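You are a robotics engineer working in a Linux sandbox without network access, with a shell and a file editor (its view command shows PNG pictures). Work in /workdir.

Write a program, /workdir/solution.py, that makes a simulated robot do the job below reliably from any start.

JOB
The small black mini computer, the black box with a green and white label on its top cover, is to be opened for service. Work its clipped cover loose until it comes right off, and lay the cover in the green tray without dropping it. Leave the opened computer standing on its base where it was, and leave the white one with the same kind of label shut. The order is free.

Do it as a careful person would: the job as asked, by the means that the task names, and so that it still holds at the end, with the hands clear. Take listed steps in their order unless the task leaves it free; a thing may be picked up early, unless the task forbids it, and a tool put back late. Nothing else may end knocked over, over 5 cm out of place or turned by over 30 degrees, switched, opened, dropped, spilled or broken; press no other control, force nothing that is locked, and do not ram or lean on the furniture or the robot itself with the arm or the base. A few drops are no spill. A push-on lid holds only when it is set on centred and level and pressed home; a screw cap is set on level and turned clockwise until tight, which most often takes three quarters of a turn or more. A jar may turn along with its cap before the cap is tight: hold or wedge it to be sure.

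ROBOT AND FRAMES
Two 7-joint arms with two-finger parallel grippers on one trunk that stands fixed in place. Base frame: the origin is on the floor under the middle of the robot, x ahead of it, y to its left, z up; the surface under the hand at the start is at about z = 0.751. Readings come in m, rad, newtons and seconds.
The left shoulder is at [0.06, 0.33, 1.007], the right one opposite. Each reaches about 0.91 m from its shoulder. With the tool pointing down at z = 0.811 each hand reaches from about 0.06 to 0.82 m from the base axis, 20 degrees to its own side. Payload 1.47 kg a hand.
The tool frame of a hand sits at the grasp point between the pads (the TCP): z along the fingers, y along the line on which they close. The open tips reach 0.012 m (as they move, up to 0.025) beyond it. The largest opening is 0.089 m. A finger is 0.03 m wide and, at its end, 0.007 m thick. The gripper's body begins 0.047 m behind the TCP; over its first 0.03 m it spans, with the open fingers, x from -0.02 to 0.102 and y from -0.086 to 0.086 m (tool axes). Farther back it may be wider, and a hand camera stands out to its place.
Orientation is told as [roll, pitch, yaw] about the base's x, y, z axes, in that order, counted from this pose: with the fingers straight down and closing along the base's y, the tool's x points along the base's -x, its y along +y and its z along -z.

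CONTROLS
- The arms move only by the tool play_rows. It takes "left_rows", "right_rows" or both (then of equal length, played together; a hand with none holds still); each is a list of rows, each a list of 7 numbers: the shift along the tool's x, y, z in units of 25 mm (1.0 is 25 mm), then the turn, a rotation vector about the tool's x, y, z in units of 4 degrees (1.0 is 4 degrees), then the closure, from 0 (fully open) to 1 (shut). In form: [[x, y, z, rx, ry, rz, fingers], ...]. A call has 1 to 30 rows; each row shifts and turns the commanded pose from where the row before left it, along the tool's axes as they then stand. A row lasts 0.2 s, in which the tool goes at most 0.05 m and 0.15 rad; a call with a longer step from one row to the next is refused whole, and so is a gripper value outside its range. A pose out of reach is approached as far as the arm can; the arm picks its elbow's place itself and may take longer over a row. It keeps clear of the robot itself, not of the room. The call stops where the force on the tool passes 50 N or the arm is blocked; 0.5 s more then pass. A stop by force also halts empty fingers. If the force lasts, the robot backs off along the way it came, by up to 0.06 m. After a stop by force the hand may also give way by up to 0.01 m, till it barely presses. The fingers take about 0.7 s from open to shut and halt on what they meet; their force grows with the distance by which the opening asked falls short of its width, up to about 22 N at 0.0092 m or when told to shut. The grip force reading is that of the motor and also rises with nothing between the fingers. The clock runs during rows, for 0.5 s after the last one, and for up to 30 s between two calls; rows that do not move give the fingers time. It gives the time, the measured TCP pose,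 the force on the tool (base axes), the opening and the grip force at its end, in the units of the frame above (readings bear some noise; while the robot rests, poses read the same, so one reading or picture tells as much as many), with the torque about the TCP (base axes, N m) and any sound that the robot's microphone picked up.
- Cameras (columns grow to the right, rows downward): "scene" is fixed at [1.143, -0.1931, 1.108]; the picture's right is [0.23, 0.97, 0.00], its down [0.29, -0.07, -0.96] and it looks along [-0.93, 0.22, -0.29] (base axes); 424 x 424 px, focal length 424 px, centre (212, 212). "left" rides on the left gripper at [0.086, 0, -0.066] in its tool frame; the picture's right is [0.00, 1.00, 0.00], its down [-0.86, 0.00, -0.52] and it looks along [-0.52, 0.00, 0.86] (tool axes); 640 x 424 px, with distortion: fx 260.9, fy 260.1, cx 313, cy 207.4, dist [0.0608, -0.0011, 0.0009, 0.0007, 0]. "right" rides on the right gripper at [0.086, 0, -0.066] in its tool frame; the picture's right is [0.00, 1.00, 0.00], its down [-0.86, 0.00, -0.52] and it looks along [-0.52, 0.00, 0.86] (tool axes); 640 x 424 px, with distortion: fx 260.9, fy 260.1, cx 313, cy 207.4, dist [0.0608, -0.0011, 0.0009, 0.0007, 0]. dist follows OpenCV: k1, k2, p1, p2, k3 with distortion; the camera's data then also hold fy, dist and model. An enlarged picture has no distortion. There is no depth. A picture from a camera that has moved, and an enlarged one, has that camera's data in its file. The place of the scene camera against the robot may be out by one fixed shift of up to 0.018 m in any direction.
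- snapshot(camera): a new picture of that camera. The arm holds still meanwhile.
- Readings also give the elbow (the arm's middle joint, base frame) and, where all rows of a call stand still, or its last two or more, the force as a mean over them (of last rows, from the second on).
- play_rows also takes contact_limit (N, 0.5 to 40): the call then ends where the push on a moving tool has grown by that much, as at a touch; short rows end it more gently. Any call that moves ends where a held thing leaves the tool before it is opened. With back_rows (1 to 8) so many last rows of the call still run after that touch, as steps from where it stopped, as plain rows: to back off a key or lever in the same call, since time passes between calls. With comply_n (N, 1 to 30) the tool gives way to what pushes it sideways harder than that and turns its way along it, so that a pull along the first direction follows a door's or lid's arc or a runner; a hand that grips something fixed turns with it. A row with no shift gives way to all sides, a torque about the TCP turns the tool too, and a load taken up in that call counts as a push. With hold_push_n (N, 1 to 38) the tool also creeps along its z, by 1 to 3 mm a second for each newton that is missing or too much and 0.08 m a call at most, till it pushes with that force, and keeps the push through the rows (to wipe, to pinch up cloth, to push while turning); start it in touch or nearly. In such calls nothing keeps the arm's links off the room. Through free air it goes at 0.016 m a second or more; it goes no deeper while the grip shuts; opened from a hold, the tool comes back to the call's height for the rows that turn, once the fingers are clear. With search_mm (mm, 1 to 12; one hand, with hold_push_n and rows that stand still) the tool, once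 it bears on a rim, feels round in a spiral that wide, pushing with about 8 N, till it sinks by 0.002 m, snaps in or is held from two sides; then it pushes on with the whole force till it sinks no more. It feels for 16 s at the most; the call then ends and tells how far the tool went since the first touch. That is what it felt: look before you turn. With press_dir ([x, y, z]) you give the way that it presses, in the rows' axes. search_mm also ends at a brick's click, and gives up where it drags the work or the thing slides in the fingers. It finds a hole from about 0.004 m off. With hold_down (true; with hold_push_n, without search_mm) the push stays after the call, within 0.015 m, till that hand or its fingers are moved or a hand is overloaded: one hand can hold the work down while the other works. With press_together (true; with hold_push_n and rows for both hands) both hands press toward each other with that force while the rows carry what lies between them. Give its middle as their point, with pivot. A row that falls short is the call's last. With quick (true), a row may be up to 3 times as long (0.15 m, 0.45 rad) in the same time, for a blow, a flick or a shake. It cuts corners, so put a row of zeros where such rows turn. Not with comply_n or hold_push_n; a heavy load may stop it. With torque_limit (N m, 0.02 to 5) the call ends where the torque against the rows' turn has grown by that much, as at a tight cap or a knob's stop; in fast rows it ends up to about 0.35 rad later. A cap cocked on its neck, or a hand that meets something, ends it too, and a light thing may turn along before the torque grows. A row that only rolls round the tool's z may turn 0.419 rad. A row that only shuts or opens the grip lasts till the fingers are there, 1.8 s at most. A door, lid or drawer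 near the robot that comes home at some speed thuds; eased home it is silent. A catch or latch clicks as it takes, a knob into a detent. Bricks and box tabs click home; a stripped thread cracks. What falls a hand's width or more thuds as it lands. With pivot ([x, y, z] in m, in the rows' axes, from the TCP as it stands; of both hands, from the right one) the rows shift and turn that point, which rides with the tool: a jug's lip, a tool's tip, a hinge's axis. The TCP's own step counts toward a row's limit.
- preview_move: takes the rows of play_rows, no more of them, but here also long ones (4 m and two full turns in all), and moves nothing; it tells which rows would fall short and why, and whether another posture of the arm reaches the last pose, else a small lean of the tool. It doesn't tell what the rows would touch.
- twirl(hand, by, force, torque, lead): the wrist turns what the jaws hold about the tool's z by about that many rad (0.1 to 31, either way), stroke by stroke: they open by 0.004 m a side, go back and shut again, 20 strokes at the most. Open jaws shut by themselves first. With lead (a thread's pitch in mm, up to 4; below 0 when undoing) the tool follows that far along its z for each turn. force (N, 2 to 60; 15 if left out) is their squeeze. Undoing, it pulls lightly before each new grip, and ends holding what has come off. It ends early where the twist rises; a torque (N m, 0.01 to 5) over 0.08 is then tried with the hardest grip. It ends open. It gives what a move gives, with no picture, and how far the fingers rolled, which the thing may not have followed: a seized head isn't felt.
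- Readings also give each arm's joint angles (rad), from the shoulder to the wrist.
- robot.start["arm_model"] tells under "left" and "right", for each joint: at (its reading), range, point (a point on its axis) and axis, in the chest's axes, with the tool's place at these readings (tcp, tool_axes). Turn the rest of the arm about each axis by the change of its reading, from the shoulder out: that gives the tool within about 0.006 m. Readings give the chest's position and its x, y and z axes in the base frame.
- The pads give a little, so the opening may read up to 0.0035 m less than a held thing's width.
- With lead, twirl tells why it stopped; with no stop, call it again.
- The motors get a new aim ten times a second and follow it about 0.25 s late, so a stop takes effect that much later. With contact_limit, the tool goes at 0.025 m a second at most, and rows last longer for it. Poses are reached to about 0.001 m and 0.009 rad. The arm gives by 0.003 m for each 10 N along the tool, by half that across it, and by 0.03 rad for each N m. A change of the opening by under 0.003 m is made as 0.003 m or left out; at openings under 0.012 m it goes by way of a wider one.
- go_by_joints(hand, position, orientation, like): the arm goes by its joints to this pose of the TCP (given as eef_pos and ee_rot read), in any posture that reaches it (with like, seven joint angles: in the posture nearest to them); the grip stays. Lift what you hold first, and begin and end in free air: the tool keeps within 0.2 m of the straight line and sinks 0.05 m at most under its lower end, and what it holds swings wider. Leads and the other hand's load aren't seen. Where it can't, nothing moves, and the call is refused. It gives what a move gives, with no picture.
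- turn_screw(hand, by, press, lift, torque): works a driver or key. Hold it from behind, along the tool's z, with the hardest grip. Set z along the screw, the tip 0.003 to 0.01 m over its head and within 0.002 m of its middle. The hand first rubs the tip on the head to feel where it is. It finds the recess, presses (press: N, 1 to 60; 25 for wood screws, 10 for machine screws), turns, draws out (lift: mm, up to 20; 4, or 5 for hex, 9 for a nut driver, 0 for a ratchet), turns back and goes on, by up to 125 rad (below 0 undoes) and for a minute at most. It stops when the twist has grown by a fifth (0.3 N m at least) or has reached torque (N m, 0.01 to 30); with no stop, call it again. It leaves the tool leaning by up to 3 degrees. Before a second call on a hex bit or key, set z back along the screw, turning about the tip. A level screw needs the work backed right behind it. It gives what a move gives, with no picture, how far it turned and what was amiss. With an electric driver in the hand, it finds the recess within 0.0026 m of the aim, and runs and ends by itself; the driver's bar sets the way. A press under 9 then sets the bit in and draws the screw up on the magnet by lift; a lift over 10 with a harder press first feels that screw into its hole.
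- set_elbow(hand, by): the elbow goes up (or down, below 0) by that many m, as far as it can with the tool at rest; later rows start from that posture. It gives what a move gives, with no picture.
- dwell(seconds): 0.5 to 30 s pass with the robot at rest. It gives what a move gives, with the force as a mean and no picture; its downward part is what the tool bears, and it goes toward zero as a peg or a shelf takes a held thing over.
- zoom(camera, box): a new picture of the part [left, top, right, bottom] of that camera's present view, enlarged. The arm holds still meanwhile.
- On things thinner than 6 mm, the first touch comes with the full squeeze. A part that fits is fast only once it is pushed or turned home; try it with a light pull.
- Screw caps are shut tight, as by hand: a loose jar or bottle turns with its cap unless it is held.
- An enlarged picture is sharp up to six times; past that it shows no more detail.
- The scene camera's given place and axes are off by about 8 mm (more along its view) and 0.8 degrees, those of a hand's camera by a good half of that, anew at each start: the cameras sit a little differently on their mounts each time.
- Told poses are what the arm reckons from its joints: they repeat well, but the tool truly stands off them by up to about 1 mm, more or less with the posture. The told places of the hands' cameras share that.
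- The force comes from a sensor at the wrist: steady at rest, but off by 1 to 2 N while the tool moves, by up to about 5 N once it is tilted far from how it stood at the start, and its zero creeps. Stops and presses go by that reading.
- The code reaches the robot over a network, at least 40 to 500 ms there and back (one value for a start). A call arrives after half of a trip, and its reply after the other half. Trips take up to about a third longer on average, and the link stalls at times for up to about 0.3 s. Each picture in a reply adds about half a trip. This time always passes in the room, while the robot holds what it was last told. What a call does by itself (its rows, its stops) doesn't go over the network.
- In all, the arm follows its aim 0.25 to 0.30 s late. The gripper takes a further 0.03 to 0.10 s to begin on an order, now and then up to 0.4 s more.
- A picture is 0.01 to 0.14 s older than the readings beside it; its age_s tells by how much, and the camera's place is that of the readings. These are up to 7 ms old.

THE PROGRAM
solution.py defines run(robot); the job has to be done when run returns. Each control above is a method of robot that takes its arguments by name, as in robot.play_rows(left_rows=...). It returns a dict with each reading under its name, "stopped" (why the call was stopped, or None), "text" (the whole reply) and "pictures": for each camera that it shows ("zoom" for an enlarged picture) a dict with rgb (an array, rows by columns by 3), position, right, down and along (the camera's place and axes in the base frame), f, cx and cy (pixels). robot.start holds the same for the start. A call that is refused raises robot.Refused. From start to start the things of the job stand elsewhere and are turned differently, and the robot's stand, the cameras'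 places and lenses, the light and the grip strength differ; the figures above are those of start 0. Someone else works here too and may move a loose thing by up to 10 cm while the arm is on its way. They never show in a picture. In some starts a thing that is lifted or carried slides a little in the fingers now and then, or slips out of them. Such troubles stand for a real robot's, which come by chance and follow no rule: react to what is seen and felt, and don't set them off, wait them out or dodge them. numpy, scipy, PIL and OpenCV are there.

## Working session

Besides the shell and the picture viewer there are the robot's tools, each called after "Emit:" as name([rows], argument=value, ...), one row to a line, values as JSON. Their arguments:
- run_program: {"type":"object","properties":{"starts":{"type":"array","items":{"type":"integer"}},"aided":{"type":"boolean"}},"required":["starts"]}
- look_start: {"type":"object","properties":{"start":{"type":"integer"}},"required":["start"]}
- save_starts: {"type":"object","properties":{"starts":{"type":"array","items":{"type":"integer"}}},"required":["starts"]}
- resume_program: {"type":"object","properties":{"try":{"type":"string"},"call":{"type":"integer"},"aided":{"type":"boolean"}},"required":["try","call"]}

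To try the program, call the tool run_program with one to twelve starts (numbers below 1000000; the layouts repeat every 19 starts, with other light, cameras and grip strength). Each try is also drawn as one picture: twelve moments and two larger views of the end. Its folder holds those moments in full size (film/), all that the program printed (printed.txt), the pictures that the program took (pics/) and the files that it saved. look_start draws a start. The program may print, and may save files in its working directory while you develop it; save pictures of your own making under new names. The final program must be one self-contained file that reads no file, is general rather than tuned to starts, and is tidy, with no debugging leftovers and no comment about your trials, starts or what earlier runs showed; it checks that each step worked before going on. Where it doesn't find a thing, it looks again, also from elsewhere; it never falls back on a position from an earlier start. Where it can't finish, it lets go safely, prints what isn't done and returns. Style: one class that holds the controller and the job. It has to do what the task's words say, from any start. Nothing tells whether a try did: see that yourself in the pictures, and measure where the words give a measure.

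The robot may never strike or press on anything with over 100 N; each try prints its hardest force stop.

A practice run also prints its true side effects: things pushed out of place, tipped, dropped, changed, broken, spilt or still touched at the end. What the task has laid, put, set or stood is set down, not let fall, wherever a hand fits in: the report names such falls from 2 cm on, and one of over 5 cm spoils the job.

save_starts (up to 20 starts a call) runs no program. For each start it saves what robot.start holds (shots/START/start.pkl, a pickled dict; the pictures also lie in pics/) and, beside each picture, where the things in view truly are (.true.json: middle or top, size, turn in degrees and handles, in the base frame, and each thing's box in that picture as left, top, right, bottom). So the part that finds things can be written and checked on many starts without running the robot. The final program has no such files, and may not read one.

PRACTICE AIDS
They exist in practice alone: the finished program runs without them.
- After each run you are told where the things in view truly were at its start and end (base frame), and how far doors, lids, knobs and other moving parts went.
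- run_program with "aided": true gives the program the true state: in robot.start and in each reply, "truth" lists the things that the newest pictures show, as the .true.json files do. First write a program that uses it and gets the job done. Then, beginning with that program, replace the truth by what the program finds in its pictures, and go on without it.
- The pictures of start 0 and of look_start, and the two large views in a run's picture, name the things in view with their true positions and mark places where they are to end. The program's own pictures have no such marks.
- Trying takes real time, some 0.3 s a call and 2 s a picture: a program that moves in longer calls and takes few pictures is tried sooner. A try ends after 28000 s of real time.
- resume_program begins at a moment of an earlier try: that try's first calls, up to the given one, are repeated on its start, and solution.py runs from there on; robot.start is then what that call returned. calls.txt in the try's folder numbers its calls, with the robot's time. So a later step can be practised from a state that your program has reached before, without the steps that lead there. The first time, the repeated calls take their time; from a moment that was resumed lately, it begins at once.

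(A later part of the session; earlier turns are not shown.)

Emit:
run_program(starts=[32,33,34,35,36,37,38,4242,70001,123457,555555,876543])

```text
start 32: the program ran to its end; ended at 148 s after 92 calls; force stops 0; side effects: none; picture: runs/023_start32/film.png
truly, at the start (base frame, m): black mini computer middle [0.682, 0.17, 0.762], turned 0.0 degrees; black computer lid middle [0.682, 0.17, 0.774], turned 0.0 degrees; green dice tray top [0.521, -0.159, 0.753], turned 164.0 degrees; water can cap middle [0.522, 0.401, 0.926], turned 21.0 degrees; water can middle [0.522, 0.401, 0.841], turned 21.0 degrees; small heat-tinted plate middle [0.577, 0.226, 0.753], turned -30.0 degrees; green dice tray middle [0.521, -0.159, 0.765], turned 74.0 degrees; green stick miner middle [0.604, 0.161, 0.759], turned 0.0 degrees; blued backup plate middle [0.594, 0.266, 0.753], turned 8.0 degrees; square blank backup plate middle [0.592, 0.306, 0.753], turned 8.0 degrees; bare miner board fan middle [0.643, 0.263, 0.779], turned to 0.0 degrees (shut 0.0, open 360.0); white computer lid middle [0.63, 0.077, 0.774], turned 3.0 degrees; bare miner board middle [0.664, 0.264, 0.769], turned 13.0 degrees; white mini computer middle [0.63, 0.077, 0.762], turned 3.0 degrees; white chip card middle [0.638, 0.352, 0.751], turned 9.0 degrees; bench dust brush middle [0.665, -0.2, 0.766], turned 90.0 degrees
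truly, at the end (base frame, m): black mini computer middle [0.68, 0.17, 0.762], turned -1.0 degrees; black computer lid middle [0.519, -0.158, 0.757], turned -47.0 degrees; green dice tray top [0.522, -0.159, 0.753], turned 164.0 degrees; bench dust brush middle [0.665, -0.2, 0.766], turned 90.0 degrees; yellow washer tray middle [0.76, -0.25, 0.757], turned 0.0 degrees; spare washer middle [0.729, -0.266, 0.754], turned 0.0 degrees; spare washer middle [0.76, -0.266, 0.754], turned 17.0 degrees; spare backup plate middle [0.736, -0.159, 0.755], turned 0.0 degrees; spare washer middle [0.791, -0.234, 0.754], turned 85.0 degrees; spare washer middle [0.791, -0.266, 0.754], turned 34.0 degrees; spare backup plate middle [0.784, -0.159, 0.755], turned 2.0 degrees; grey plate tray middle [0.76, -0.135, 0.757], turned 0.0 degrees; spare backup plate middle [0.736, -0.111, 0.755], turned 4.0 degrees; automatic centre punch middle [0.867, -0.195, 0.758], turned 0.0 degrees; water can cap middle [0.522, 0.401, 0.926], turned 21.0 degrees; steel punching block middle [0.87, -0.12, 0.761], turned 0.0 degrees
truly, parts that move: bare miner board fan turns from 0 (shut) to 360 (open) degrees: 0 at the start, 0 to 0 on the way, 0 at the end; cased miner fan turns from 0 (shut) to 360 (open) degrees: 0 at the start, 0 to 0 on the way, 0 at the end; miner board reset button slides from 0 (shut) to 0 (open) mm: -0 at the start, -0 to -0 on the way, -0 at the end; miner board page button slides from 0 (shut) to 0 (open) mm: -0 at the start, -0 to -0 on the way, -0 at the end; node power button slides from 0 (shut) to 1 (open) mm: -0 at the start, -0 to -0 on the way, -0 at the end
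Done: take the cover off
Done: lay the cover in the tray
Done: set the opened computer back
Done: clear the hands

start 33: the program ran to its end; ended at 149 s after 93 calls; force stops 0; side effects: none; picture: runs/023_start33/film.png
truly, at the start (base frame, m): black mini computer middle [0.632, 0.12, 0.762], turned 0.0 degrees; black computer lid middle [0.632, 0.12, 0.774], turned 0.0 degrees; green dice tray top [0.466, -0.231, 0.753], turned -173.0 degrees; bench dust brush middle [0.615, -0.25, 0.766], turned 90.0 degrees; water can cap middle [0.472, 0.351, 0.926], turned 21.0 degrees; spare backup plate middle [0.686, -0.209, 0.755], turned 0.0 degrees; spare washer middle [0.679, -0.284, 0.754], turned 51.0 degrees; spare backup plate middle [0.686, -0.161, 0.755], turned 4.0 degrees; grey plate tray middle [0.71, -0.185, 0.757], turned 0.0 degrees; spare washer middle [0.679, -0.316, 0.754], turned 0.0 degrees; spare washer middle [0.71, -0.284, 0.754], turned 68.0 degrees; green dice tray middle [0.466, -0.231, 0.765], turned 97.0 degrees; spare backup plate middle [0.734, -0.209, 0.755], turned 2.0 degrees; yellow washer tray middle [0.71, -0.3, 0.757], turned 0.0 degrees; spare washer middle [0.71, -0.316, 0.754], turned 17.0 degrees; spare washer middle [0.741, -0.284, 0.754], turned 85.0 degrees
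truly, at the end (base frame, m): black mini computer middle [0.632, 0.119, 0.762], turned -1.0 degrees; black computer lid middle [0.466, -0.231, 0.757], turned -53.0 degrees; green dice tray top [0.466, -0.231, 0.753], turned -173.0 degrees; bench dust brush middle [0.615, -0.25, 0.766], turned 90.0 degrees; spare backup plate middle [0.686, -0.209, 0.755], turned 0.0 degrees; yellow washer tray middle [0.71, -0.3, 0.757], turned 0.0 degrees; spare backup plate middle [0.734, -0.209, 0.755], turned 2.0 degrees; grey plate tray middle [0.71, -0.185, 0.757], turned 0.0 degrees; spare washer middle [0.741, -0.284, 0.754], turned 85.0 degrees; spare backup plate middle [0.686, -0.161, 0.755], turned 4.0 degrees; automatic centre punch middle [0.817, -0.245, 0.758], turned 0.0 degrees; steel punching block middle [0.82, -0.17, 0.761], turned 0.0 degrees; green dice tray middle [0.466, -0.231, 0.765], turned 97.0 degrees; water can middle [0.472, 0.351, 0.841], turned 21.0 degrees; bare miner board fan middle [0.593, 0.213, 0.779], turned to 0.0 degrees (shut 0.0, open 360.0); small heat-tinted plate middle [0.527, 0.176, 0.753], turned -30.0 degrees
truly, parts that move: bare miner board fan turns from 0 (shut) to 360 (open) degrees: 0 at the start, 0 to 0 on the way, 0 at the end; cased miner fan turns from 0 (shut) to 360 (open) degrees: 0 at the start, 0 to 0 on the way, 0 at the end; node power button slides from 0 (shut) to 1 (open) mm: -0 at the start, -0 to -0 on the way, -0 at the end; miner board reset button slides from 0 (shut) to 0 (open) mm: -0 at the start, -0 to -0 on the way, -0 at the end; miner board page button slides from 0 (shut) to 0 (open) mm: -0 at the start, -0 to -0 on the way, -0 at the end
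Done: take the cover off
Done: lay the cover in the tray
Done: set the opened computer back
Done: clear the hands

start 34: the program ran to its end; ended at 148 s after 92 calls; force stops 0; side effects: none; picture: runs/023_start34/film.png
truly, at the start (base frame, m): black mini computer middle [0.582, 0.22, 0.762], turned 0.0 degrees; black computer lid middle [0.582, 0.22, 0.774], turned 0.0 degrees; green dice tray top [0.413, -0.11, 0.753], turned -5.0 degrees; bench dust brush middle [0.565, -0.15, 0.766], turned 90.0 degrees; green dice tray middle [0.413, -0.11, 0.765], turned -95.0 degrees; water can cap middle [0.422, 0.451, 0.926], turned 21.0 degrees; spare washer middle [0.629, -0.184, 0.754], turned 51.0 degrees; spare backup plate middle [0.636, -0.109, 0.755], turned 0.0 degrees; spare washer middle [0.629, -0.216, 0.754], turned 0.0 degrees; spare backup plate middle [0.636, -0.061, 0.755], turned 4.0 degrees; spare washer middle [0.66, -0.184, 0.754], turned 68.0 degrees; yellow washer tray middle [0.66, -0.2, 0.757], turned 0.0 degrees; grey plate tray middle [0.66, -0.085, 0.757], turned 0.0 degrees; spare washer middle [0.66, -0.216, 0.754], turned 17.0 degrees; spare backup plate middle [0.684, -0.109, 0.755], turned 2.0 degrees; spare washer middle [0.691, -0.184, 0.754], turned 85.0 degrees
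truly, at the end (base frame, m): black mini computer middle [0.582, 0.219, 0.762], turned 0.0 degrees; black computer lid middle [0.413, -0.111, 0.757], turned -52.0 degrees; green dice tray top [0.413, -0.11, 0.753], turned -5.0 degrees; spare backup plate middle [0.684, -0.109, 0.755], turned 2.0 degrees; spare backup plate middle [0.636, -0.109, 0.755], turned 0.0 degrees; yellow washer tray middle [0.66, -0.2, 0.757], turned 0.0 degrees; grey plate tray middle [0.66, -0.085, 0.757], turned 0.0 degrees; spare washer middle [0.66, -0.216, 0.754], turned 17.0 degrees; spare washer middle [0.691, -0.216, 0.754], turned 34.0 degrees; automatic centre punch middle [0.767, -0.145, 0.758], turned 0.0 degrees; bench dust brush middle [0.565, -0.15, 0.766], turned 90.0 degrees; spare backup plate middle [0.636, -0.061, 0.755], turned 4.0 degrees; steel punching block middle [0.77, -0.07, 0.761], turned 0.0 degrees; centre punch tip middle [0.827, -0.145, 0.758], slid to -0.0 (shut 0.0, open 0.012); node power button middle [0.604, 0.058, 0.771], slid to -0.0 (shut 0.0, open 0.001); white computer lid middle [0.53, 0.127, 0.774], turned 3.0 degrees
truly, parts that move: bare miner board fan turns from 0 (shut) to 360 (open) degrees: 0 at the start, 0 to 0 on the way, 0 at the end; cased miner fan turns from 0 (shut) to 360 (open) degrees: 0 at the start, 0 to 0 on the way, 0 at the end; node power button slides from 0 (shut) to 1 (open) mm: -0 at the start, -0 to -0 on the way, -0 at the end; miner board reset button slides from 0 (shut) to 0 (open) mm: -0 at the start, -0 to -0 on the way, -0 at the end; miner board page button slides from 0 (shut) to 0 (open) mm: -0 at the start, -0 to -0 on the way, -0 at the end; centre punch tip slides from 0 (shut) to 12 (open) mm: -0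 at the start, -0 to -0 on the way, -0 at the end
Done: take the cover off
Done: lay the cover in the tray
Done: set the opened computer back
Done: clear the hands

start 35: the program ran to its end; ended at 161 s after 92 calls; force stops 0; side effects: none; picture: runs/023_start35/film.png
truly, at the start (base frame, m): black mini computer middle [0.682, 0.17, 0.762], turned 0.0 degrees; black computer lid middle [0.682, 0.17, 0.774], turned 0.0 degrees; green dice tray top [0.534, -0.242, 0.753], turned 55.0 degrees; water can cap middle [0.522, 0.401, 0.926], turned 21.0 degrees; water can middle [0.522, 0.401, 0.841], turned 21.0 degrees; green dice tray middle [0.534, -0.242, 0.765], turned -35.0 degrees; small heat-tinted plate middle [0.577, 0.226, 0.753], turned -30.0 degrees; blued backup plate middle [0.594, 0.266, 0.753], turned 8.0 degrees; square blank backup plate middle [0.592, 0.306, 0.753], turned 8.0 degrees; bare miner board fan middle [0.643, 0.263, 0.779], turned to 0.0 degrees (shut 0.0, open 360.0); green stick miner middle [0.604, 0.161, 0.759], turned 0.0 degrees; bare miner board middle [0.664, 0.264, 0.769], turned 13.0 degrees; bench dust brush middle [0.665, -0.2, 0.766], turned 90.0 degrees; white chip card middle [0.638, 0.352, 0.751], turned 9.0 degrees; white computer lid middle [0.63, 0.077, 0.774], turned 3.0 degrees; white mini computer middle [0.63, 0.077, 0.762], turned 3.0 degrees
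truly, at the end (base frame, m): black mini computer middle [0.681, 0.17, 0.762], turned -1.0 degrees; black computer lid middle [0.538, -0.245, 0.757], turned -51.0 degrees; green dice tray top [0.535, -0.242, 0.753], turned 55.0 degrees; bench dust brush middle [0.665, -0.2, 0.766], turned 90.0 degrees; spare washer middle [0.729, -0.234, 0.754], turned 51.0 degrees; spare washer middle [0.76, -0.234, 0.754], turned 68.0 degrees; yellow washer tray middle [0.76, -0.25, 0.757], turned 0.0 degrees; spare washer middle [0.729, -0.266, 0.754], turned 0.0 degrees; spare washer middle [0.76, -0.266, 0.754], turned 17.0 degrees; spare backup plate middle [0.736, -0.159, 0.755], turned 0.0 degrees; spare washer middle [0.791, -0.234, 0.754], turned 85.0 degrees; spare washer middle [0.791, -0.266, 0.754], turned 34.0 degrees; spare backup plate middle [0.784, -0.159, 0.755], turned 2.0 degrees; grey plate tray middle [0.76, -0.135, 0.757], turned 0.0 degrees; spare backup plate middle [0.736, -0.111, 0.755], turned 4.0 degrees; automatic centre punch middle [0.867, -0.195, 0.758], turned 0.0 degrees
truly, parts that move: bare miner board fan turns from 0 (shut) to 360 (open) degrees: 0 at the start, 0 to 0 on the way, 0 at the end; cased miner fan turns from 0 (shut) to 360 (open) degrees: 0 at the start, 0 to 0 on the way, 0 at the end; miner board reset button slides from 0 (shut) to 0 (open) mm: -0 at the start, -0 to -0 on the way, -0 at the end; miner board page button slides from 0 (shut) to 0 (open) mm: -0 at the start, -0 to -0 on the way, -0 at the end; node power button slides from 0 (shut) to 1 (open) mm: -0 at the start, -0 to -0 on the way, -0 at the end
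Done: take the cover off
Done: lay the cover in the tray
Done: set the opened computer back
Done: clear the hands

start 36: the program ran to its end; ended at 221 s after 142 calls; force stops 0; side effects: none; picture: runs/023_start36/film.png
truly, at the start (base frame, m): black mini computer middle [0.632, 0.12, 0.762], turned 0.0 degrees; black computer lid middle [0.632, 0.12, 0.774], turned 0.0 degrees; green dice tray top [0.501, -0.224, 0.753], turned 169.0 degrees; water can cap middle [0.472, 0.351, 0.926], turned 21.0 degrees; water can middle [0.472, 0.351, 0.841], turned 21.0 degrees; green dice tray middle [0.501, -0.224, 0.765], turned 79.0 degrees; small heat-tinted plate middle [0.527, 0.176, 0.753], turned -30.0 degrees; blued backup plate middle [0.544, 0.216, 0.753], turned 8.0 degrees; bare miner board fan middle [0.593, 0.213, 0.779], turned to 0.0 degrees (shut 0.0, open 360.0); green stick miner middle [0.554, 0.111, 0.759], turned 0.0 degrees; square blank backup plate middle [0.542, 0.256, 0.753], turned 8.0 degrees; bare miner board middle [0.614, 0.213, 0.769], turned 13.0 degrees; red server memory card middle [0.538, 0.025, 0.755], turned -87.0 degrees; white computer lid middle [0.58, 0.027, 0.774], turned 3.0 degrees; bench dust brush middle [0.615, -0.25, 0.766], turned 90.0 degrees; white mini computer middle [0.58, 0.027, 0.762], turned 3.0 degrees
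truly, at the end (base frame, m): black mini computer middle [0.631, 0.119, 0.762], turned 0.0 degrees; black computer lid middle [0.5, -0.226, 0.757], turned -51.0 degrees; green dice tray top [0.501, -0.224, 0.753], turned 169.0 degrees; bench dust brush middle [0.615, -0.25, 0.766], turned 90.0 degrees; spare backup plate middle [0.686, -0.209, 0.755], turned 0.0 degrees; yellow washer tray middle [0.71, -0.3, 0.757], turned 0.0 degrees; spare backup plate middle [0.734, -0.209, 0.755], turned 2.0 degrees; grey plate tray middle [0.71, -0.185, 0.757], turned 0.0 degrees; spare washer middle [0.741, -0.284, 0.754], turned 85.0 degrees; spare backup plate middle [0.686, -0.161, 0.755], turned 4.0 degrees; automatic centre punch middle [0.817, -0.245, 0.758], turned 0.0 degrees; green dice tray middle [0.501, -0.224, 0.765], turned 79.0 degrees; steel punching block middle [0.82, -0.17, 0.761], turned 0.0 degrees; water can middle [0.472, 0.351, 0.841], turned 21.0 degrees; centre punch tip middle [0.877, -0.245, 0.758], slid to -0.0 (shut 0.0, open 0.012); bare miner board fan middle [0.593, 0.213, 0.779], turned to 0.0 degrees (shut 0.0, open 360.0)
truly, parts that move: bare miner board fan turns from 0 (shut) to 360 (open) degrees: 0 at the start, 0 to 0 on the way, 0 at the end; cased miner fan turns from 0 (shut) to 360 (open) degrees: 0 at the start, 0 to 0 on the way, 0 at the end; miner board reset button slides from 0 (shut) to 0 (open) mm: -0 at the start, -0 to -0 on the way, -0 at the end; miner board page button slides from 0 (shut) to 0 (open) mm: -0 at the start, -0 to -0 on the way, -0 at the end; centre punch tip slides from 0 (shut) to 12 (open) mm: -0 at the start, -0 to -0 on the way, -0 at the end
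Trouble in lay_cover: the cover did not come down on its place
Trouble in lay_cover: the cover did not come down on its place
Trouble in lay_cover: the cover did not come down on its place
Trouble in lay_cover: the cover did not come down on its place
Trouble in lay_cover: the cover did not come down on its place
Trouble in lay_cover: the cover did not come down on its place
Done: take the cover off
Not done: lay the cover in the tray
Done: set the opened computer back
Done: clear the hands

start 37: the program ran to its end; ended at 159 s after 93 calls; force stops 0; side effects: none; picture: runs/023_start37/film.png
truly, at the start (base frame, m): black mini computer middle [0.682, 0.12, 0.762], turned 0.0 degrees; black computer lid middle [0.682, 0.12, 0.774], turned 0.0 degrees; green dice tray top [0.521, -0.251, 0.753], turned -16.0 degrees; bare miner board fan middle [0.643, 0.213, 0.779], turned to 0.0 degrees (shut 0.0, open 360.0); small heat-tinted plate middle [0.577, 0.176, 0.753], turned -30.0 degrees; bare miner board middle [0.664, 0.214, 0.769], turned 13.0 degrees; blued backup plate middle [0.594, 0.216, 0.753], turned 8.0 degrees; water can middle [0.522, 0.351, 0.841], turned 21.0 degrees; square blank backup plate middle [0.592, 0.256, 0.753], turned 8.0 degrees; black server memory card middle [0.64, 0.12, 0.755], turned -90.0 degrees; green stick miner middle [0.604, 0.111, 0.759], turned 0.0 degrees; cased miner fan middle [0.739, 0.256, 0.784], turned to 0.0 degrees (shut 0.0, open 360.0); white chip card middle [0.638, 0.302, 0.751], turned 9.0 degrees; white computer lid middle [0.63, 0.027, 0.774], turned 3.0 degrees; red server memory card middle [0.588, 0.025, 0.755], turned -87.0 degrees; white mini computer middle [0.63,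 0.027, 0.762], turned 3.0 degrees
truly, at the end (base frame, m): black mini computer middle [0.682, 0.119, 0.762], turned 0.0 degrees; black computer lid middle [0.521, -0.251, 0.757], turned -52.0 degrees; green dice tray top [0.521, -0.251, 0.753], turned -16.0 degrees; bench dust brush middle [0.665, -0.25, 0.766], turned 90.0 degrees; spare backup plate middle [0.736, -0.209, 0.755], turned 0.0 degrees; yellow washer tray middle [0.76, -0.3, 0.757], turned 0.0 degrees; spare washer middle [0.791, -0.284, 0.754], turned 85.0 degrees; spare backup plate middle [0.784, -0.209, 0.755], turned 2.0 degrees; grey plate tray middle [0.76, -0.185, 0.757], turned 0.0 degrees; spare washer middle [0.791, -0.316, 0.754], turned 34.0 degrees; spare backup plate middle [0.736, -0.161, 0.755], turned 4.0 degrees; automatic centre punch middle [0.867, -0.245, 0.758], turned 0.0 degrees; steel punching block middle [0.87, -0.17, 0.761], turned 0.0 degrees; green dice tray middle [0.521, -0.251, 0.765], turned -106.0 degrees; water can middle [0.522, 0.351, 0.841], turned 21.0 degrees; centre punch tip middle [0.927, -0.245, 0.758], slid to -0.0 (shut 0.0, open 0.012)
truly, parts that move: bare miner board fan turns from 0 (shut) to 360 (open) degrees: 0 at the start, 0 to 0 on the way, 0 at the end; cased miner fan turns from 0 (shut) to 360 (open) degrees: 0 at the start, 0 to 0 on the way, 0 at the end; miner board reset button slides from 0 (shut) to 0 (open) mm: -0 at the start, -0 to -0 on the way, -0 at the end; miner board page button slides from 0 (shut) to 0 (open) mm: -0 at the start, -0 to -0 on the way, -0 at the end; node power button slides from 0 (shut) to 1 (open) mm: -0 at the start, -0 to -0 on the way, -0 at the end; centre punch tip slides from 0 (shut) to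 12 (open) mm: -0 at the start, -0 to -0 on the way, -0 at the end
Done: take the cover off
Done: lay the cover in the tray
Done: set the opened computer back
Done: clear the hands

start 38: the program ran to its end; ended at 145 s after 93 calls; force stops 0; side effects: none; picture: runs/023_start38/film.png
truly, at the start (base frame, m): black mini computer middle [0.582, 0.17, 0.762], turned 0.0 degrees; black computer lid middle [0.582, 0.17, 0.774], turned 0.0 degrees; green dice tray top [0.425, -0.242, 0.753], turned 102.0 degrees; water can cap middle [0.422, 0.401, 0.926], turned 21.0 degrees; bare miner board fan middle [0.543, 0.263, 0.779], turned to 0.0 degrees (shut 0.0, open 360.0); water can middle [0.422, 0.401, 0.841], turned 21.0 degrees; bare miner board middle [0.564, 0.263, 0.769], turned 13.0 degrees; small heat-tinted plate middle [0.477, 0.226, 0.753], turned -30.0 degrees; blued backup plate middle [0.494, 0.266, 0.753], turned 8.0 degrees; square blank backup plate middle [0.492, 0.306, 0.753], turned 8.0 degrees; green stick miner middle [0.504, 0.161, 0.759], turned 0.0 degrees; black server memory card middle [0.54, 0.17, 0.755], turned -90.0 degrees; green dice tray middle [0.425, -0.242, 0.765], turned 12.0 degrees; cased miner fan middle [0.639, 0.306, 0.784], turned to 0.0 degrees (shut 0.0, open 360.0); white computer lid middle [0.53, 0.077, 0.774], turned 3.0 degrees; white chip card middle [0.538, 0.352, 0.751], turned 9.0 degrees
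truly, at the end (base frame, m): black mini computer middle [0.581, 0.169, 0.762], turned 0.0 degrees; black computer lid middle [0.425, -0.244, 0.757], turned -57.0 degrees; green dice tray top [0.426, -0.243, 0.753], turned 102.0 degrees; spare backup plate middle [0.636, -0.159, 0.755], turned 0.0 degrees; spare backup plate middle [0.684, -0.159, 0.755], turned 2.0 degrees; bench dust brush middle [0.565, -0.2, 0.766], turned 90.0 degrees; spare washer middle [0.66, -0.234, 0.754], turned 68.0 degrees; spare washer middle [0.629, -0.234, 0.754], turned 51.0 degrees; grey plate tray middle [0.66, -0.135, 0.757], turned 0.0 degrees; yellow washer tray middle [0.66, -0.25, 0.757], turned 0.0 degrees; spare washer middle [0.691, -0.234, 0.754], turned 85.0 degrees; spare backup plate middle [0.636, -0.111, 0.755], turned 4.0 degrees; spare washer middle [0.66, -0.266, 0.754], turned 17.0 degrees; spare washer middle [0.629, -0.266, 0.754], turned 0.0 degrees; spare washer middle [0.691, -0.266, 0.754], turned 34.0 degrees; automatic centre punch middle [0.767, -0.195, 0.758], turned 0.0 degrees
truly, parts that move: bare miner board fan turns from 0 (shut) to 360 (open) degrees: 0 at the start, 0 to 0 on the way, 0 at the end; cased miner fan turns from 0 (shut) to 360 (open) degrees: 0 at the start, 0 to 0 on the way, 0 at the end; node power button slides from 0 (shut) to 1 (open) mm: -0 at the start, -0 to -0 on the way, -0 at the end; miner board reset button slides from 0 (shut) to 0 (open) mm: -0 at the start, -0 to -0 on the way, -0 at the end; miner board page button slides from 0 (shut) to 0 (open) mm: -0 at the start, -0 to -0 on the way, -0 at the end
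Done: take the cover off
Done: lay the cover in the tray
Done: set the opened computer back
Done: clear the hands

start 4242: the program ran to its end; ended at 142 s after 92 calls; force stops 0; side effects: none; picture: runs/023_start4242/film.png
truly, at the start (base frame, m): black mini computer middle [0.633, 0.219, 0.762], turned 0.0 degrees; black computer lid middle [0.633, 0.219, 0.774], turned 0.0 degrees; green dice tray top [0.479, -0.155, 0.753], turned 117.0 degrees; water can cap middle [0.473, 0.451, 0.926], turned 21.0 degrees; water can middle [0.473, 0.451, 0.841], turned 21.0 degrees; bare miner board fan middle [0.593, 0.313, 0.779], turned to 0.0 degrees (shut 0.0, open 360.0); square blank backup plate middle [0.542, 0.356, 0.753], turned 8.0 degrees; blued backup plate middle [0.544, 0.315, 0.753], turned 8.0 degrees; small heat-tinted plate middle [0.527, 0.276, 0.753], turned -30.0 degrees; bare miner board middle [0.614, 0.313, 0.769], turned 13.0 degrees; white chip card middle [0.588, 0.402, 0.751], turned 9.0 degrees; cased miner fan middle [0.689, 0.355, 0.784], turned to 0.0 degrees (shut 0.0, open 360.0); stamped washer middle [0.606, 0.476, 0.752], turned 20.0 degrees; black server memory card middle [0.59, 0.219, 0.755], turned -90.0 degrees; green dice tray middle [0.479, -0.155, 0.765], turned 27.0 degrees; green stick miner middle [0.554, 0.211, 0.759], turned 0.0 degrees
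truly, at the end (base frame, m): black mini computer middle [0.631, 0.219, 0.762], turned 0.0 degrees; black computer lid middle [0.477, -0.153, 0.757], turned -50.0 degrees; green dice tray top [0.479, -0.155, 0.753], turned 117.0 degrees; spare backup plate middle [0.734, -0.109, 0.755], turned 2.0 degrees; spare backup plate middle [0.686, -0.109, 0.755], turned 0.0 degrees; bench dust brush middle [0.615, -0.15, 0.766], turned 90.0 degrees; grey plate tray middle [0.71, -0.085, 0.757], turned 0.0 degrees; automatic centre punch middle [0.817, -0.145, 0.758], turned 0.0 degrees; spare backup plate middle [0.686, -0.061, 0.755], turned 4.0 degrees; steel punching block middle [0.82, -0.07, 0.761], turned 0.0 degrees; centre punch tip middle [0.877, -0.145, 0.758], slid to -0.0 (shut 0.0, open 0.012); node power button middle [0.654, 0.058, 0.771], slid to -0.0 (shut 0.0, open 0.001); white computer lid middle [0.58, 0.127, 0.774], turned 3.0 degrees; green stick miner middle [0.554, 0.211, 0.759], turned 0.0 degrees; green dice tray middle [0.479, -0.155, 0.765], turned 27.0 degrees; bare miner board fan middle [0.593, 0.313, 0.779], turned to 0.0 degrees (shut 0.0, open 360.0)
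truly, parts that move: bare miner board fan turns from 0 (shut) to 360 (open) degrees: 0 at the start, 0 to 0 on the way, 0 at the end; cased miner fan turns from 0 (shut) to 360 (open) degrees: 0 at the start, 0 to 0 on the way, 0 at the end; miner board reset button slides from 0 (shut) to 0 (open) mm: -0 at the start, -0 to -0 on the way, -0 at the end; miner board page button slides from 0 (shut) to 0 (open) mm: -0 at the start, -0 to -0 on the way, -0 at the end; node power button slides from 0 (shut) to 1 (open) mm: -0 at the start, -0 to -0 on the way, -0 at the end; centre punch tip slides from 0 (shut) to 12 (open) mm: -0 at the start, -0 to -0 on the way, -0 at the end
Done: take the cover off
Done: lay the cover in the tray
Done: set the opened computer back
Done: clear the hands

start 70001: the program ran to its end; ended at 150 s after 92 calls; force stops 0; side effects: none; picture: runs/023_start70001/film.png
truly, at the start (base frame, m): black mini computer middle [0.632, 0.22, 0.762], turned 0.0 degrees; black computer lid middle [0.632, 0.22, 0.774], turned 0.0 degrees; green dice tray top [0.479, -0.155, 0.753], turned 117.0 degrees; water can cap middle [0.472, 0.451, 0.926], turned 21.0 degrees; green dice tray middle [0.479, -0.155, 0.765], turned 27.0 degrees; water can middle [0.472, 0.451, 0.841], turned 21.0 degrees; small heat-tinted plate middle [0.527, 0.276, 0.753], turned -30.0 degrees; bench dust brush middle [0.615, -0.15, 0.766], turned 90.0 degrees; green stick miner middle [0.554, 0.211, 0.759], turned 0.0 degrees; blued backup plate middle [0.544, 0.316, 0.753], turned 8.0 degrees; bare miner board fan middle [0.593, 0.313, 0.779], turned to 0.0 degrees (shut 0.0, open 360.0); white computer lid middle [0.58, 0.127,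 0.774], turned 3.0 degrees; square blank backup plate middle [0.542, 0.356, 0.753], turned 8.0 degrees; bare miner board middle [0.614, 0.313, 0.769], turned 13.0 degrees; white mini computer middle [0.58, 0.127, 0.762], turned 3.0 degrees; spare backup plate middle [0.686, -0.061, 0.755], turned 4.0 degrees
truly, at the end (base frame, m): black mini computer middle [0.63, 0.22, 0.762], turned 0.0 degrees; black computer lid middle [0.478, -0.156, 0.757], turned -49.0 degrees; green dice tray top [0.479, -0.155, 0.753], turned 117.0 degrees; spare backup plate middle [0.734, -0.109, 0.755], turned 2.0 degrees; spare backup plate middle [0.686, -0.109, 0.755], turned 0.0 degrees; bench dust brush middle [0.615, -0.15, 0.766], turned 90.0 degrees; grey plate tray middle [0.71, -0.085, 0.757], turned 0.0 degrees; automatic centre punch middle [0.817, -0.145, 0.758], turned 0.0 degrees; spare backup plate middle [0.686, -0.061, 0.755], turned 4.0 degrees; steel punching block middle [0.82, -0.07, 0.761], turned 0.0 degrees; centre punch tip middle [0.877, -0.145, 0.758], slid to -0.0 (shut 0.0, open 0.012); node power button middle [0.654, 0.058, 0.771], slid to -0.0 (shut 0.0, open 0.001); white computer lid middle [0.58, 0.127, 0.774], turned 3.0 degrees; green dice tray middle [0.479, -0.155, 0.765], turned 27.0 degrees; green stick miner middle [0.554, 0.211, 0.759], turned 0.0 degrees; bare miner board fan middle [0.593, 0.313, 0.779], turned to 0.0 degrees (shut 0.0, open 360.0)
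truly, parts that move: bare miner board fan turns from 0 (shut) to 360 (open) degrees: 0 at the start, 0 to 0 on the way, 0 at the end; cased miner fan turns from 0 (shut) to 360 (open) degrees: 0 at the start, 0 to 0 on the way, 0 at the end; miner board reset button slides from 0 (shut) to 0 (open) mm: -0 at the start, -0 to -0 on the way, -0 at the end; miner board page button slides from 0 (shut) to 0 (open) mm: -0 at the start, -0 to -0 on the way, -0 at the end; node power button slides from 0 (shut) to 1 (open) mm: -0 at the start, -0 to -0 on the way, -0 at the end; centre punch tip slides from 0 (shut) to 12 (open) mm: -0 at the start, -0 to -0 on the way, -0 at the end
Done: take the cover off
Done: lay the cover in the tray
Done: set the opened computer back
Done: clear the hands

start 123457: the program ran to its end; ended at 147 s after 92 calls; force stops 0; side effects: none; picture: runs/023_start123457/film.png
truly, at the start (base frame, m): black mini computer middle [0.632, 0.12, 0.762], turned 0.0 degrees; black computer lid middle [0.632, 0.12, 0.774], turned 0.0 degrees; green dice tray top [0.466, -0.231, 0.753], turned -173.0 degrees; bare miner board fan middle [0.593, 0.213, 0.779], turned to 0.0 degrees (shut 0.0, open 360.0); bench dust brush middle [0.615, -0.25, 0.766], turned 90.0 degrees; water can middle [0.472, 0.351, 0.841], turned 21.0 degrees; cased miner fan middle [0.689, 0.256, 0.784], turned to 0.0 degrees (shut 0.0, open 360.0); green dice tray middle [0.466, -0.231, 0.765], turned 97.0 degrees; bare miner board middle [0.614, 0.213, 0.769], turned 13.0 degrees; white chip card middle [0.588, 0.302, 0.751], turned 9.0 degrees; square blank backup plate middle [0.542, 0.256, 0.753], turned 8.0 degrees; cased miner middle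 [0.71, 0.262, 0.772], turned 15.0 degrees; blued backup plate middle [0.544, 0.216, 0.753], turned 8.0 degrees; stamped washer middle [0.606, 0.376, 0.752], turned 20.0 degrees; spare washer middle [0.679, -0.284, 0.754], turned 51.0 degrees; spare washer middle [0.679, -0.316, 0.754], turned 0.0 degrees
truly, at the end (base frame, m): black mini computer middle [0.631, 0.119, 0.762], turned 0.0 degrees; black computer lid middle [0.467, -0.232, 0.757], turned -54.0 degrees; green dice tray top [0.466, -0.231, 0.753], turned -173.0 degrees; bench dust brush middle [0.615, -0.25, 0.766], turned 90.0 degrees; spare backup plate middle [0.686, -0.209, 0.755], turned 0.0 degrees; yellow washer tray middle [0.71, -0.3, 0.757], turned 0.0 degrees; spare backup plate middle [0.734, -0.209, 0.755], turned 2.0 degrees; grey plate tray middle [0.71, -0.185, 0.757], turned 0.0 degrees; spare backup plate middle [0.686, -0.161, 0.755], turned 4.0 degrees; spare washer middle [0.741, -0.284, 0.754], turned 85.0 degrees; automatic centre punch middle [0.817, -0.245, 0.758], turned 0.0 degrees; steel punching block middle [0.82, -0.17, 0.761], turned 0.0 degrees; water can middle [0.472, 0.351, 0.841], turned 21.0 degrees; green dice tray middle [0.466, -0.231, 0.765], turned 97.0 degrees; centre punch tip middle [0.877, -0.245, 0.758], slid to -0.0 (shut 0.0, open 0.012); bare miner board fan middle [0.593, 0.213, 0.779], turned to 0.0 degrees (shut 0.0, open 360.0)
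truly, parts that move: bare miner board fan turns from 0 (shut) to 360 (open) degrees: 0 at the start, 0 to 0 on the way, 0 at the end; cased miner fan turns from 0 (shut) to 360 (open) degrees: 0 at the start, 0 to 0 on the way, 0 at the end; node power button slides from 0 (shut) to 1 (open) mm: -0 at the start, -0 to -0 on the way, -0 at the end; miner board reset button slides from 0 (shut) to 0 (open) mm: -0 at the start, -0 to -0 on the way, -0 at the end; miner board page button slides from 0 (shut) to 0 (open) mm: -0 at the start, -0 to -0 on the way, -0 at the end; centre punch tip slides from 0 (shut) to 12 (open) mm: -0 at the start, -0 to -0 on the way, -0 at the end
Done: take the cover off
Done: lay the cover in the tray
Done: set the opened computer back
Done: clear the hands

start 555555: the program ran to its end; ended at 142 s after 92 calls; force stops 0; side effects: none; picture: runs/023_start555555/film.png
truly, at the start (base frame, m): black mini computer middle [0.632, 0.12, 0.762], turned 0.0 degrees; black computer lid middle [0.632, 0.12, 0.774], turned 0.0 degrees; green dice tray top [0.466, -0.231, 0.753], turned -173.0 degrees; water can cap middle [0.472, 0.351, 0.926], turned 21.0 degrees; water can middle [0.472, 0.351, 0.841], turned 21.0 degrees; green dice tray middle [0.466, -0.231, 0.765], turned 97.0 degrees; bare miner board fan middle [0.593, 0.213, 0.779], turned to 0.0 degrees (shut 0.0, open 360.0); small heat-tinted plate middle [0.527, 0.176, 0.753], turned -30.0 degrees; blued backup plate middle [0.544, 0.216, 0.753], turned 8.0 degrees; square blank backup plate middle [0.542, 0.256, 0.753], turned 8.0 degrees; bare miner board middle [0.614, 0.213, 0.769], turned 13.0 degrees; green stick miner middle [0.554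, 0.111, 0.759], turned 0.0 degrees; bench dust brush middle [0.615, -0.25, 0.766], turned 90.0 degrees; white chip card middle [0.588, 0.302, 0.751], turned 9.0 degrees; white computer lid middle [0.58, 0.027, 0.774], turned 3.0 degrees; cased miner fan middle [0.689, 0.256, 0.784], turned to 0.0 degrees (shut 0.0, open 360.0)
truly, at the end (base frame, m): black mini computer middle [0.632, 0.119, 0.762], turned -1.0 degrees; black computer lid middle [0.463, -0.231, 0.757], turned -54.0 degrees; green dice tray top [0.466, -0.231, 0.753], turned -173.0 degrees; bench dust brush middle [0.615, -0.25, 0.766], turned 90.0 degrees; spare backup plate middle [0.686, -0.209, 0.755], turned 0.0 degrees; yellow washer tray middle [0.71, -0.3, 0.757], turned 0.0 degrees; spare backup plate middle [0.734, -0.209, 0.755], turned 2.0 degrees; grey plate tray middle [0.71, -0.185, 0.757], turned 0.0 degrees; spare backup plate middle [0.686, -0.161, 0.755], turned 4.0 degrees; spare washer middle [0.741, -0.284, 0.754], turned 85.0 degrees; automatic centre punch middle [0.817, -0.245, 0.758], turned 0.0 degrees; steel punching block middle [0.82, -0.17, 0.761], turned 0.0 degrees; green dice tray middle [0.466, -0.231, 0.765], turned 97.0 degrees; water can middle [0.472, 0.351, 0.841], turned 21.0 degrees; centre punch tip middle [0.877, -0.245, 0.758], slid to -0.0 (shut 0.0, open 0.012); bare miner board fan middle [0.593, 0.213, 0.779], turned to 0.0 degrees (shut 0.0, open 360.0)
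truly, parts that move: bare miner board fan turns from 0 (shut) to 360 (open) degrees: 0 at the start, 0 to 0 on the way, 0 at the end; cased miner fan turns from 0 (shut) to 360 (open) degrees: 0 at the start, 0 to 0 on the way, 0 at the end; miner board reset button slides from 0 (shut) to 0 (open) mm: -0 at the start, -0 to -0 on the way, -0 at the end; miner board page button slides from 0 (shut) to 0 (open) mm: -0 at the start, -0 to -0 on the way, -0 at the end; node power button slides from 0 (shut) to 1 (open) mm: -0 at the start, -0 to -0 on the way, -0 at the end; centre punch tip slides from 0 (shut) to 12 (open) mm: -0 at the start, -0 to -0 on the way, -0 at the end
Done: take the cover off
Done: lay the cover in the tray
Done: set the opened computer back
Done: clear the hands

start 876543: the program ran to its end; ended at 150 s after 92 calls; force stops 0; side effects: none; picture: runs/023_start876543/film.png
truly, at the start (base frame, m): black mini computer middle [0.682, 0.17, 0.762], turned 0.0 degrees; black computer lid middle [0.682, 0.17, 0.774], turned 0.0 degrees; green dice tray top [0.534, -0.242, 0.753], turned 55.0 degrees; water can cap middle [0.522, 0.401, 0.926], turned 21.0 degrees; water can middle [0.522, 0.401, 0.841], turned 21.0 degrees; small heat-tinted plate middle [0.577, 0.226, 0.753], turned -30.0 degrees; green stick miner middle [0.604, 0.161, 0.759], turned 0.0 degrees; blued backup plate middle [0.594, 0.266, 0.753], turned 8.0 degrees; green dice tray middle [0.534, -0.242, 0.765], turned -35.0 degrees; bare miner board fan middle [0.643, 0.263, 0.779], turned to 0.0 degrees (shut 0.0, open 360.0); square blank backup plate middle [0.592, 0.306, 0.753], turned 8.0 degrees; white computer lid middle [0.63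, 0.077, 0.774], turned 3.0 degrees; bare miner board middle [0.664, 0.264, 0.769], turned 13.0 degrees; white mini computer middle [0.63, 0.077, 0.762], turned 3.0 degrees; white chip card middle [0.638, 0.352, 0.751], turned 9.0 degrees; bench dust brush middle [0.665, -0.2, 0.766], turned 90.0 degrees
truly, at the end (base frame, m): black mini computer middle [0.68, 0.17, 0.762], turned 0.0 degrees; black computer lid middle [0.535, -0.243, 0.757], turned -51.0 degrees; green dice tray top [0.535, -0.242, 0.753], turned 55.0 degrees; bench dust brush middle [0.665, -0.2, 0.766], turned 90.0 degrees; yellow washer tray middle [0.76, -0.25, 0.757], turned 0.0 degrees; spare washer middle [0.729, -0.266, 0.754], turned 0.0 degrees; spare washer middle [0.76, -0.266, 0.754], turned 17.0 degrees; spare backup plate middle [0.736, -0.159, 0.755], turned 0.0 degrees; spare washer middle [0.791, -0.234, 0.754], turned 85.0 degrees; spare washer middle [0.791, -0.266, 0.754], turned 34.0 degrees; spare backup plate middle [0.784, -0.159, 0.755], turned 2.0 degrees; grey plate tray middle [0.76, -0.135, 0.757], turned 0.0 degrees; spare backup plate middle [0.736, -0.111, 0.755], turned 4.0 degrees; automatic centre punch middle [0.867, -0.195, 0.758], turned 0.0 degrees; water can cap middle [0.522, 0.401, 0.926], turned 21.0 degrees; steel punching block middle [0.87, -0.12, 0.761], turned 0.0 degrees
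truly, parts that move: bare miner board fan turns from 0 (shut) to 360 (open) degrees: 0 at the start, 0 to 0 on the way, 0 at the end; cased miner fan turns from 0 (shut) to 360 (open) degrees: 0 at the start, 0 to 0 on the way, 0 at the end; miner board reset button slides from 0 (shut) to 0 (open) mm: -0 at the start, -0 to -0 on the way, -0 at the end; miner board page button slides from 0 (shut) to 0 (open) mm: -0 at the start, -0 to -0 on the way, -0 at the end; node power button slides from 0 (shut) to 1 (open) mm: -0 at the start, -0 to -0 on the way, -0 at the end
Done: take the cover off
Done: lay the cover in the tray
Done: set the opened computer back
Done: clear the hands
```

```bash
cd /workdir && md5sum solution.py dev/main.py && ls runs | tail -15 && cat runs/023_start36/printed.txt && cat runs/023_start36/calls.txt | cut -c1-220
```

```text
6fb1d9f35f29775c6604d64642901143  solution.py
6fb1d9f35f29775c6604d64642901143  dev/main.py
022_start16
022_start3
022_start9
023_start123457
023_start32
023_start33
023_start34
023_start35
023_start36
023_start37
023_start38
023_start4242
023_start555555
023_start70001
023_start876543
Trouble in lay_cover: the cover did not come down on its place
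Trouble in lay_cover: the cover did not come down on its place
Trouble in lay_cover: the cover did not come down on its place
Trouble in lay_cover: the cover did not come down on its place
Trouble in lay_cover: the cover did not come down on its place
Trouble in lay_cover: the cover did not come down on its place
Done: take the cover off
Not done: lay the cover in the tray
Done: set the opened computer back
Done: clear the hands
1 1.1 s dwell
2 1.4 s snapshot
3 3.2 s snapshot
4 5.8 s play_rows
5 7.0 s play_rows
6 11.3 s go_by_joints
7 14.2 s play_rows
8 14.5 s snapshot
9 16.4 s play_rows
10 16.7 s snapshot
11 20.3 s play_rows
12 20.6 s snapshot
13 26.2 s play_rows
14 26.4 s snapshot
15 29.9 s play_rows
16 30.2 s snapshot
17 32.3 s play_rows
18 33.3 s play_rows
19 36.2 s play_rows
20 37.4 s play_rows
21 39.1 s play_rows
22 43.1 s go_by_joints
23 44.3 s dwell
24 46.1 s play_rows
25 46.5 s preview_move
26 47.9 s play_rows
27 48.2 s snapshot
28 50.0 s play_rows
29 50.9 s play_rows
30 53.9 s play_rows
31 55.2 s play_rows
32 56.6 s play_rows
33 56.9 s snapshot
34 59.3 s play_rows
35 61.3 s play_rows
36 62.4 s play_rows
37 65.6 s play_rows
38 68.4 s play_rows
39 68.6 s snapshot
40 69.9 s play_rows
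41 71.1 s play_rows
42 75.0 s play_rows
43 76.5 s play_rows
44 77.9 s play_rows
45 81.1 s play_rows
46 81.4 s snapshot
47 83.5 s play_rows
48 84.7 s dwell
49 90.0 s play_rows
50 90.3 s preview_move
51 95.1 s play_rows
52 95.4 s snapshot
53 95.9 s snapshot
54 98.1 s play_rows
55 98.5 s snapshot
56 100.4 s play_rows
57 102.2 s play_rows
58 103.4 s play_rows
59 104.7 s dwell
60 104.9 s preview_move
61 106.7 s play_rows
62 106.9 s snapshot
63 107.4 s snapshot
64 109.5 s play_rows
65 109.7 s snapshot
66 111.4 s play_rows
67 113.2 s play_rows
68 114.5 s play_rows
69 115.7 s dwell
70 116.0 s preview_move
71 117.6 s play_rows
72 117.8 s snapshot
73 118.3 s snapshot
74 120.6 s play_rows
75 120.9 s snapshot
76 122.7 s play_rows
77 124.5 s play_rows
78 125.7 s play_rows
79 126.9 s dwell
80 127.2 s preview_move
81 129.1 s play_rows
82 129.3 s snapshot
83 129.8 s snapshot
84 131.9 s play_rows
85 132.2 s snapshot
86 133.9 s play_rows
87 135.2 s dwell
88 136.9 s play_rows
89 138.1 s play_rows
90 139.4 s dwell
91 139.6 s preview_move
92 141.5 s play_rows
93 141.7 s snapshot
94 142.2 s snapshot
95 144.3 s play_rows
96 144.6 s snapshot
97 146.5 s play_rows
98 147.8 s dwell
99 149.9 s play_rows
100 151.9 s play_rows
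101 153.1 s dwell
102 153.4 s preview_move
103 155.3 s play_rows
104 155.5 s snapshot
105 156.0 s snapshot
106 158.3 s play_rows
107 158.6 s snapshot
108 160.3 s play_rows
109 161.6 s dwell
110 163.8 s play_rows
111 165.0 s play_rows
112 166.3 s dwell
113 170.3 s play_rows
114 171.8 s play_rows
115 173.1 s play_rows
116 174.4 s dwell
117 179.3 s play_rows
118 183.9 s play_rows
119 185.8 s play_rows
120 186.1 s snapshot
121 187.6 s play_rows
122 189.4 s play_rows
123 192.3 s play_rows
124 193.8 s play_rows
125 195.2 s play_rows
126 195.4 s snapshot
127 197.2 s play_rows
128 200.5 s play_rows
129 200.8 s snapshot
130 204.7 s play_rows
131 204.9 s snapshot
132 206.9 s play_rows
133 209.7 s play_rows
134 211.0 s play_rows
135 212.2 s play_rows
136 212.5 s preview_move
137 213.9 s play_rows
138 214.2 s snapshot
139 215.9 s dwell
140 216.2 s preview_move
141 219.2 s play_rows
142 220.6 s play_rows
```

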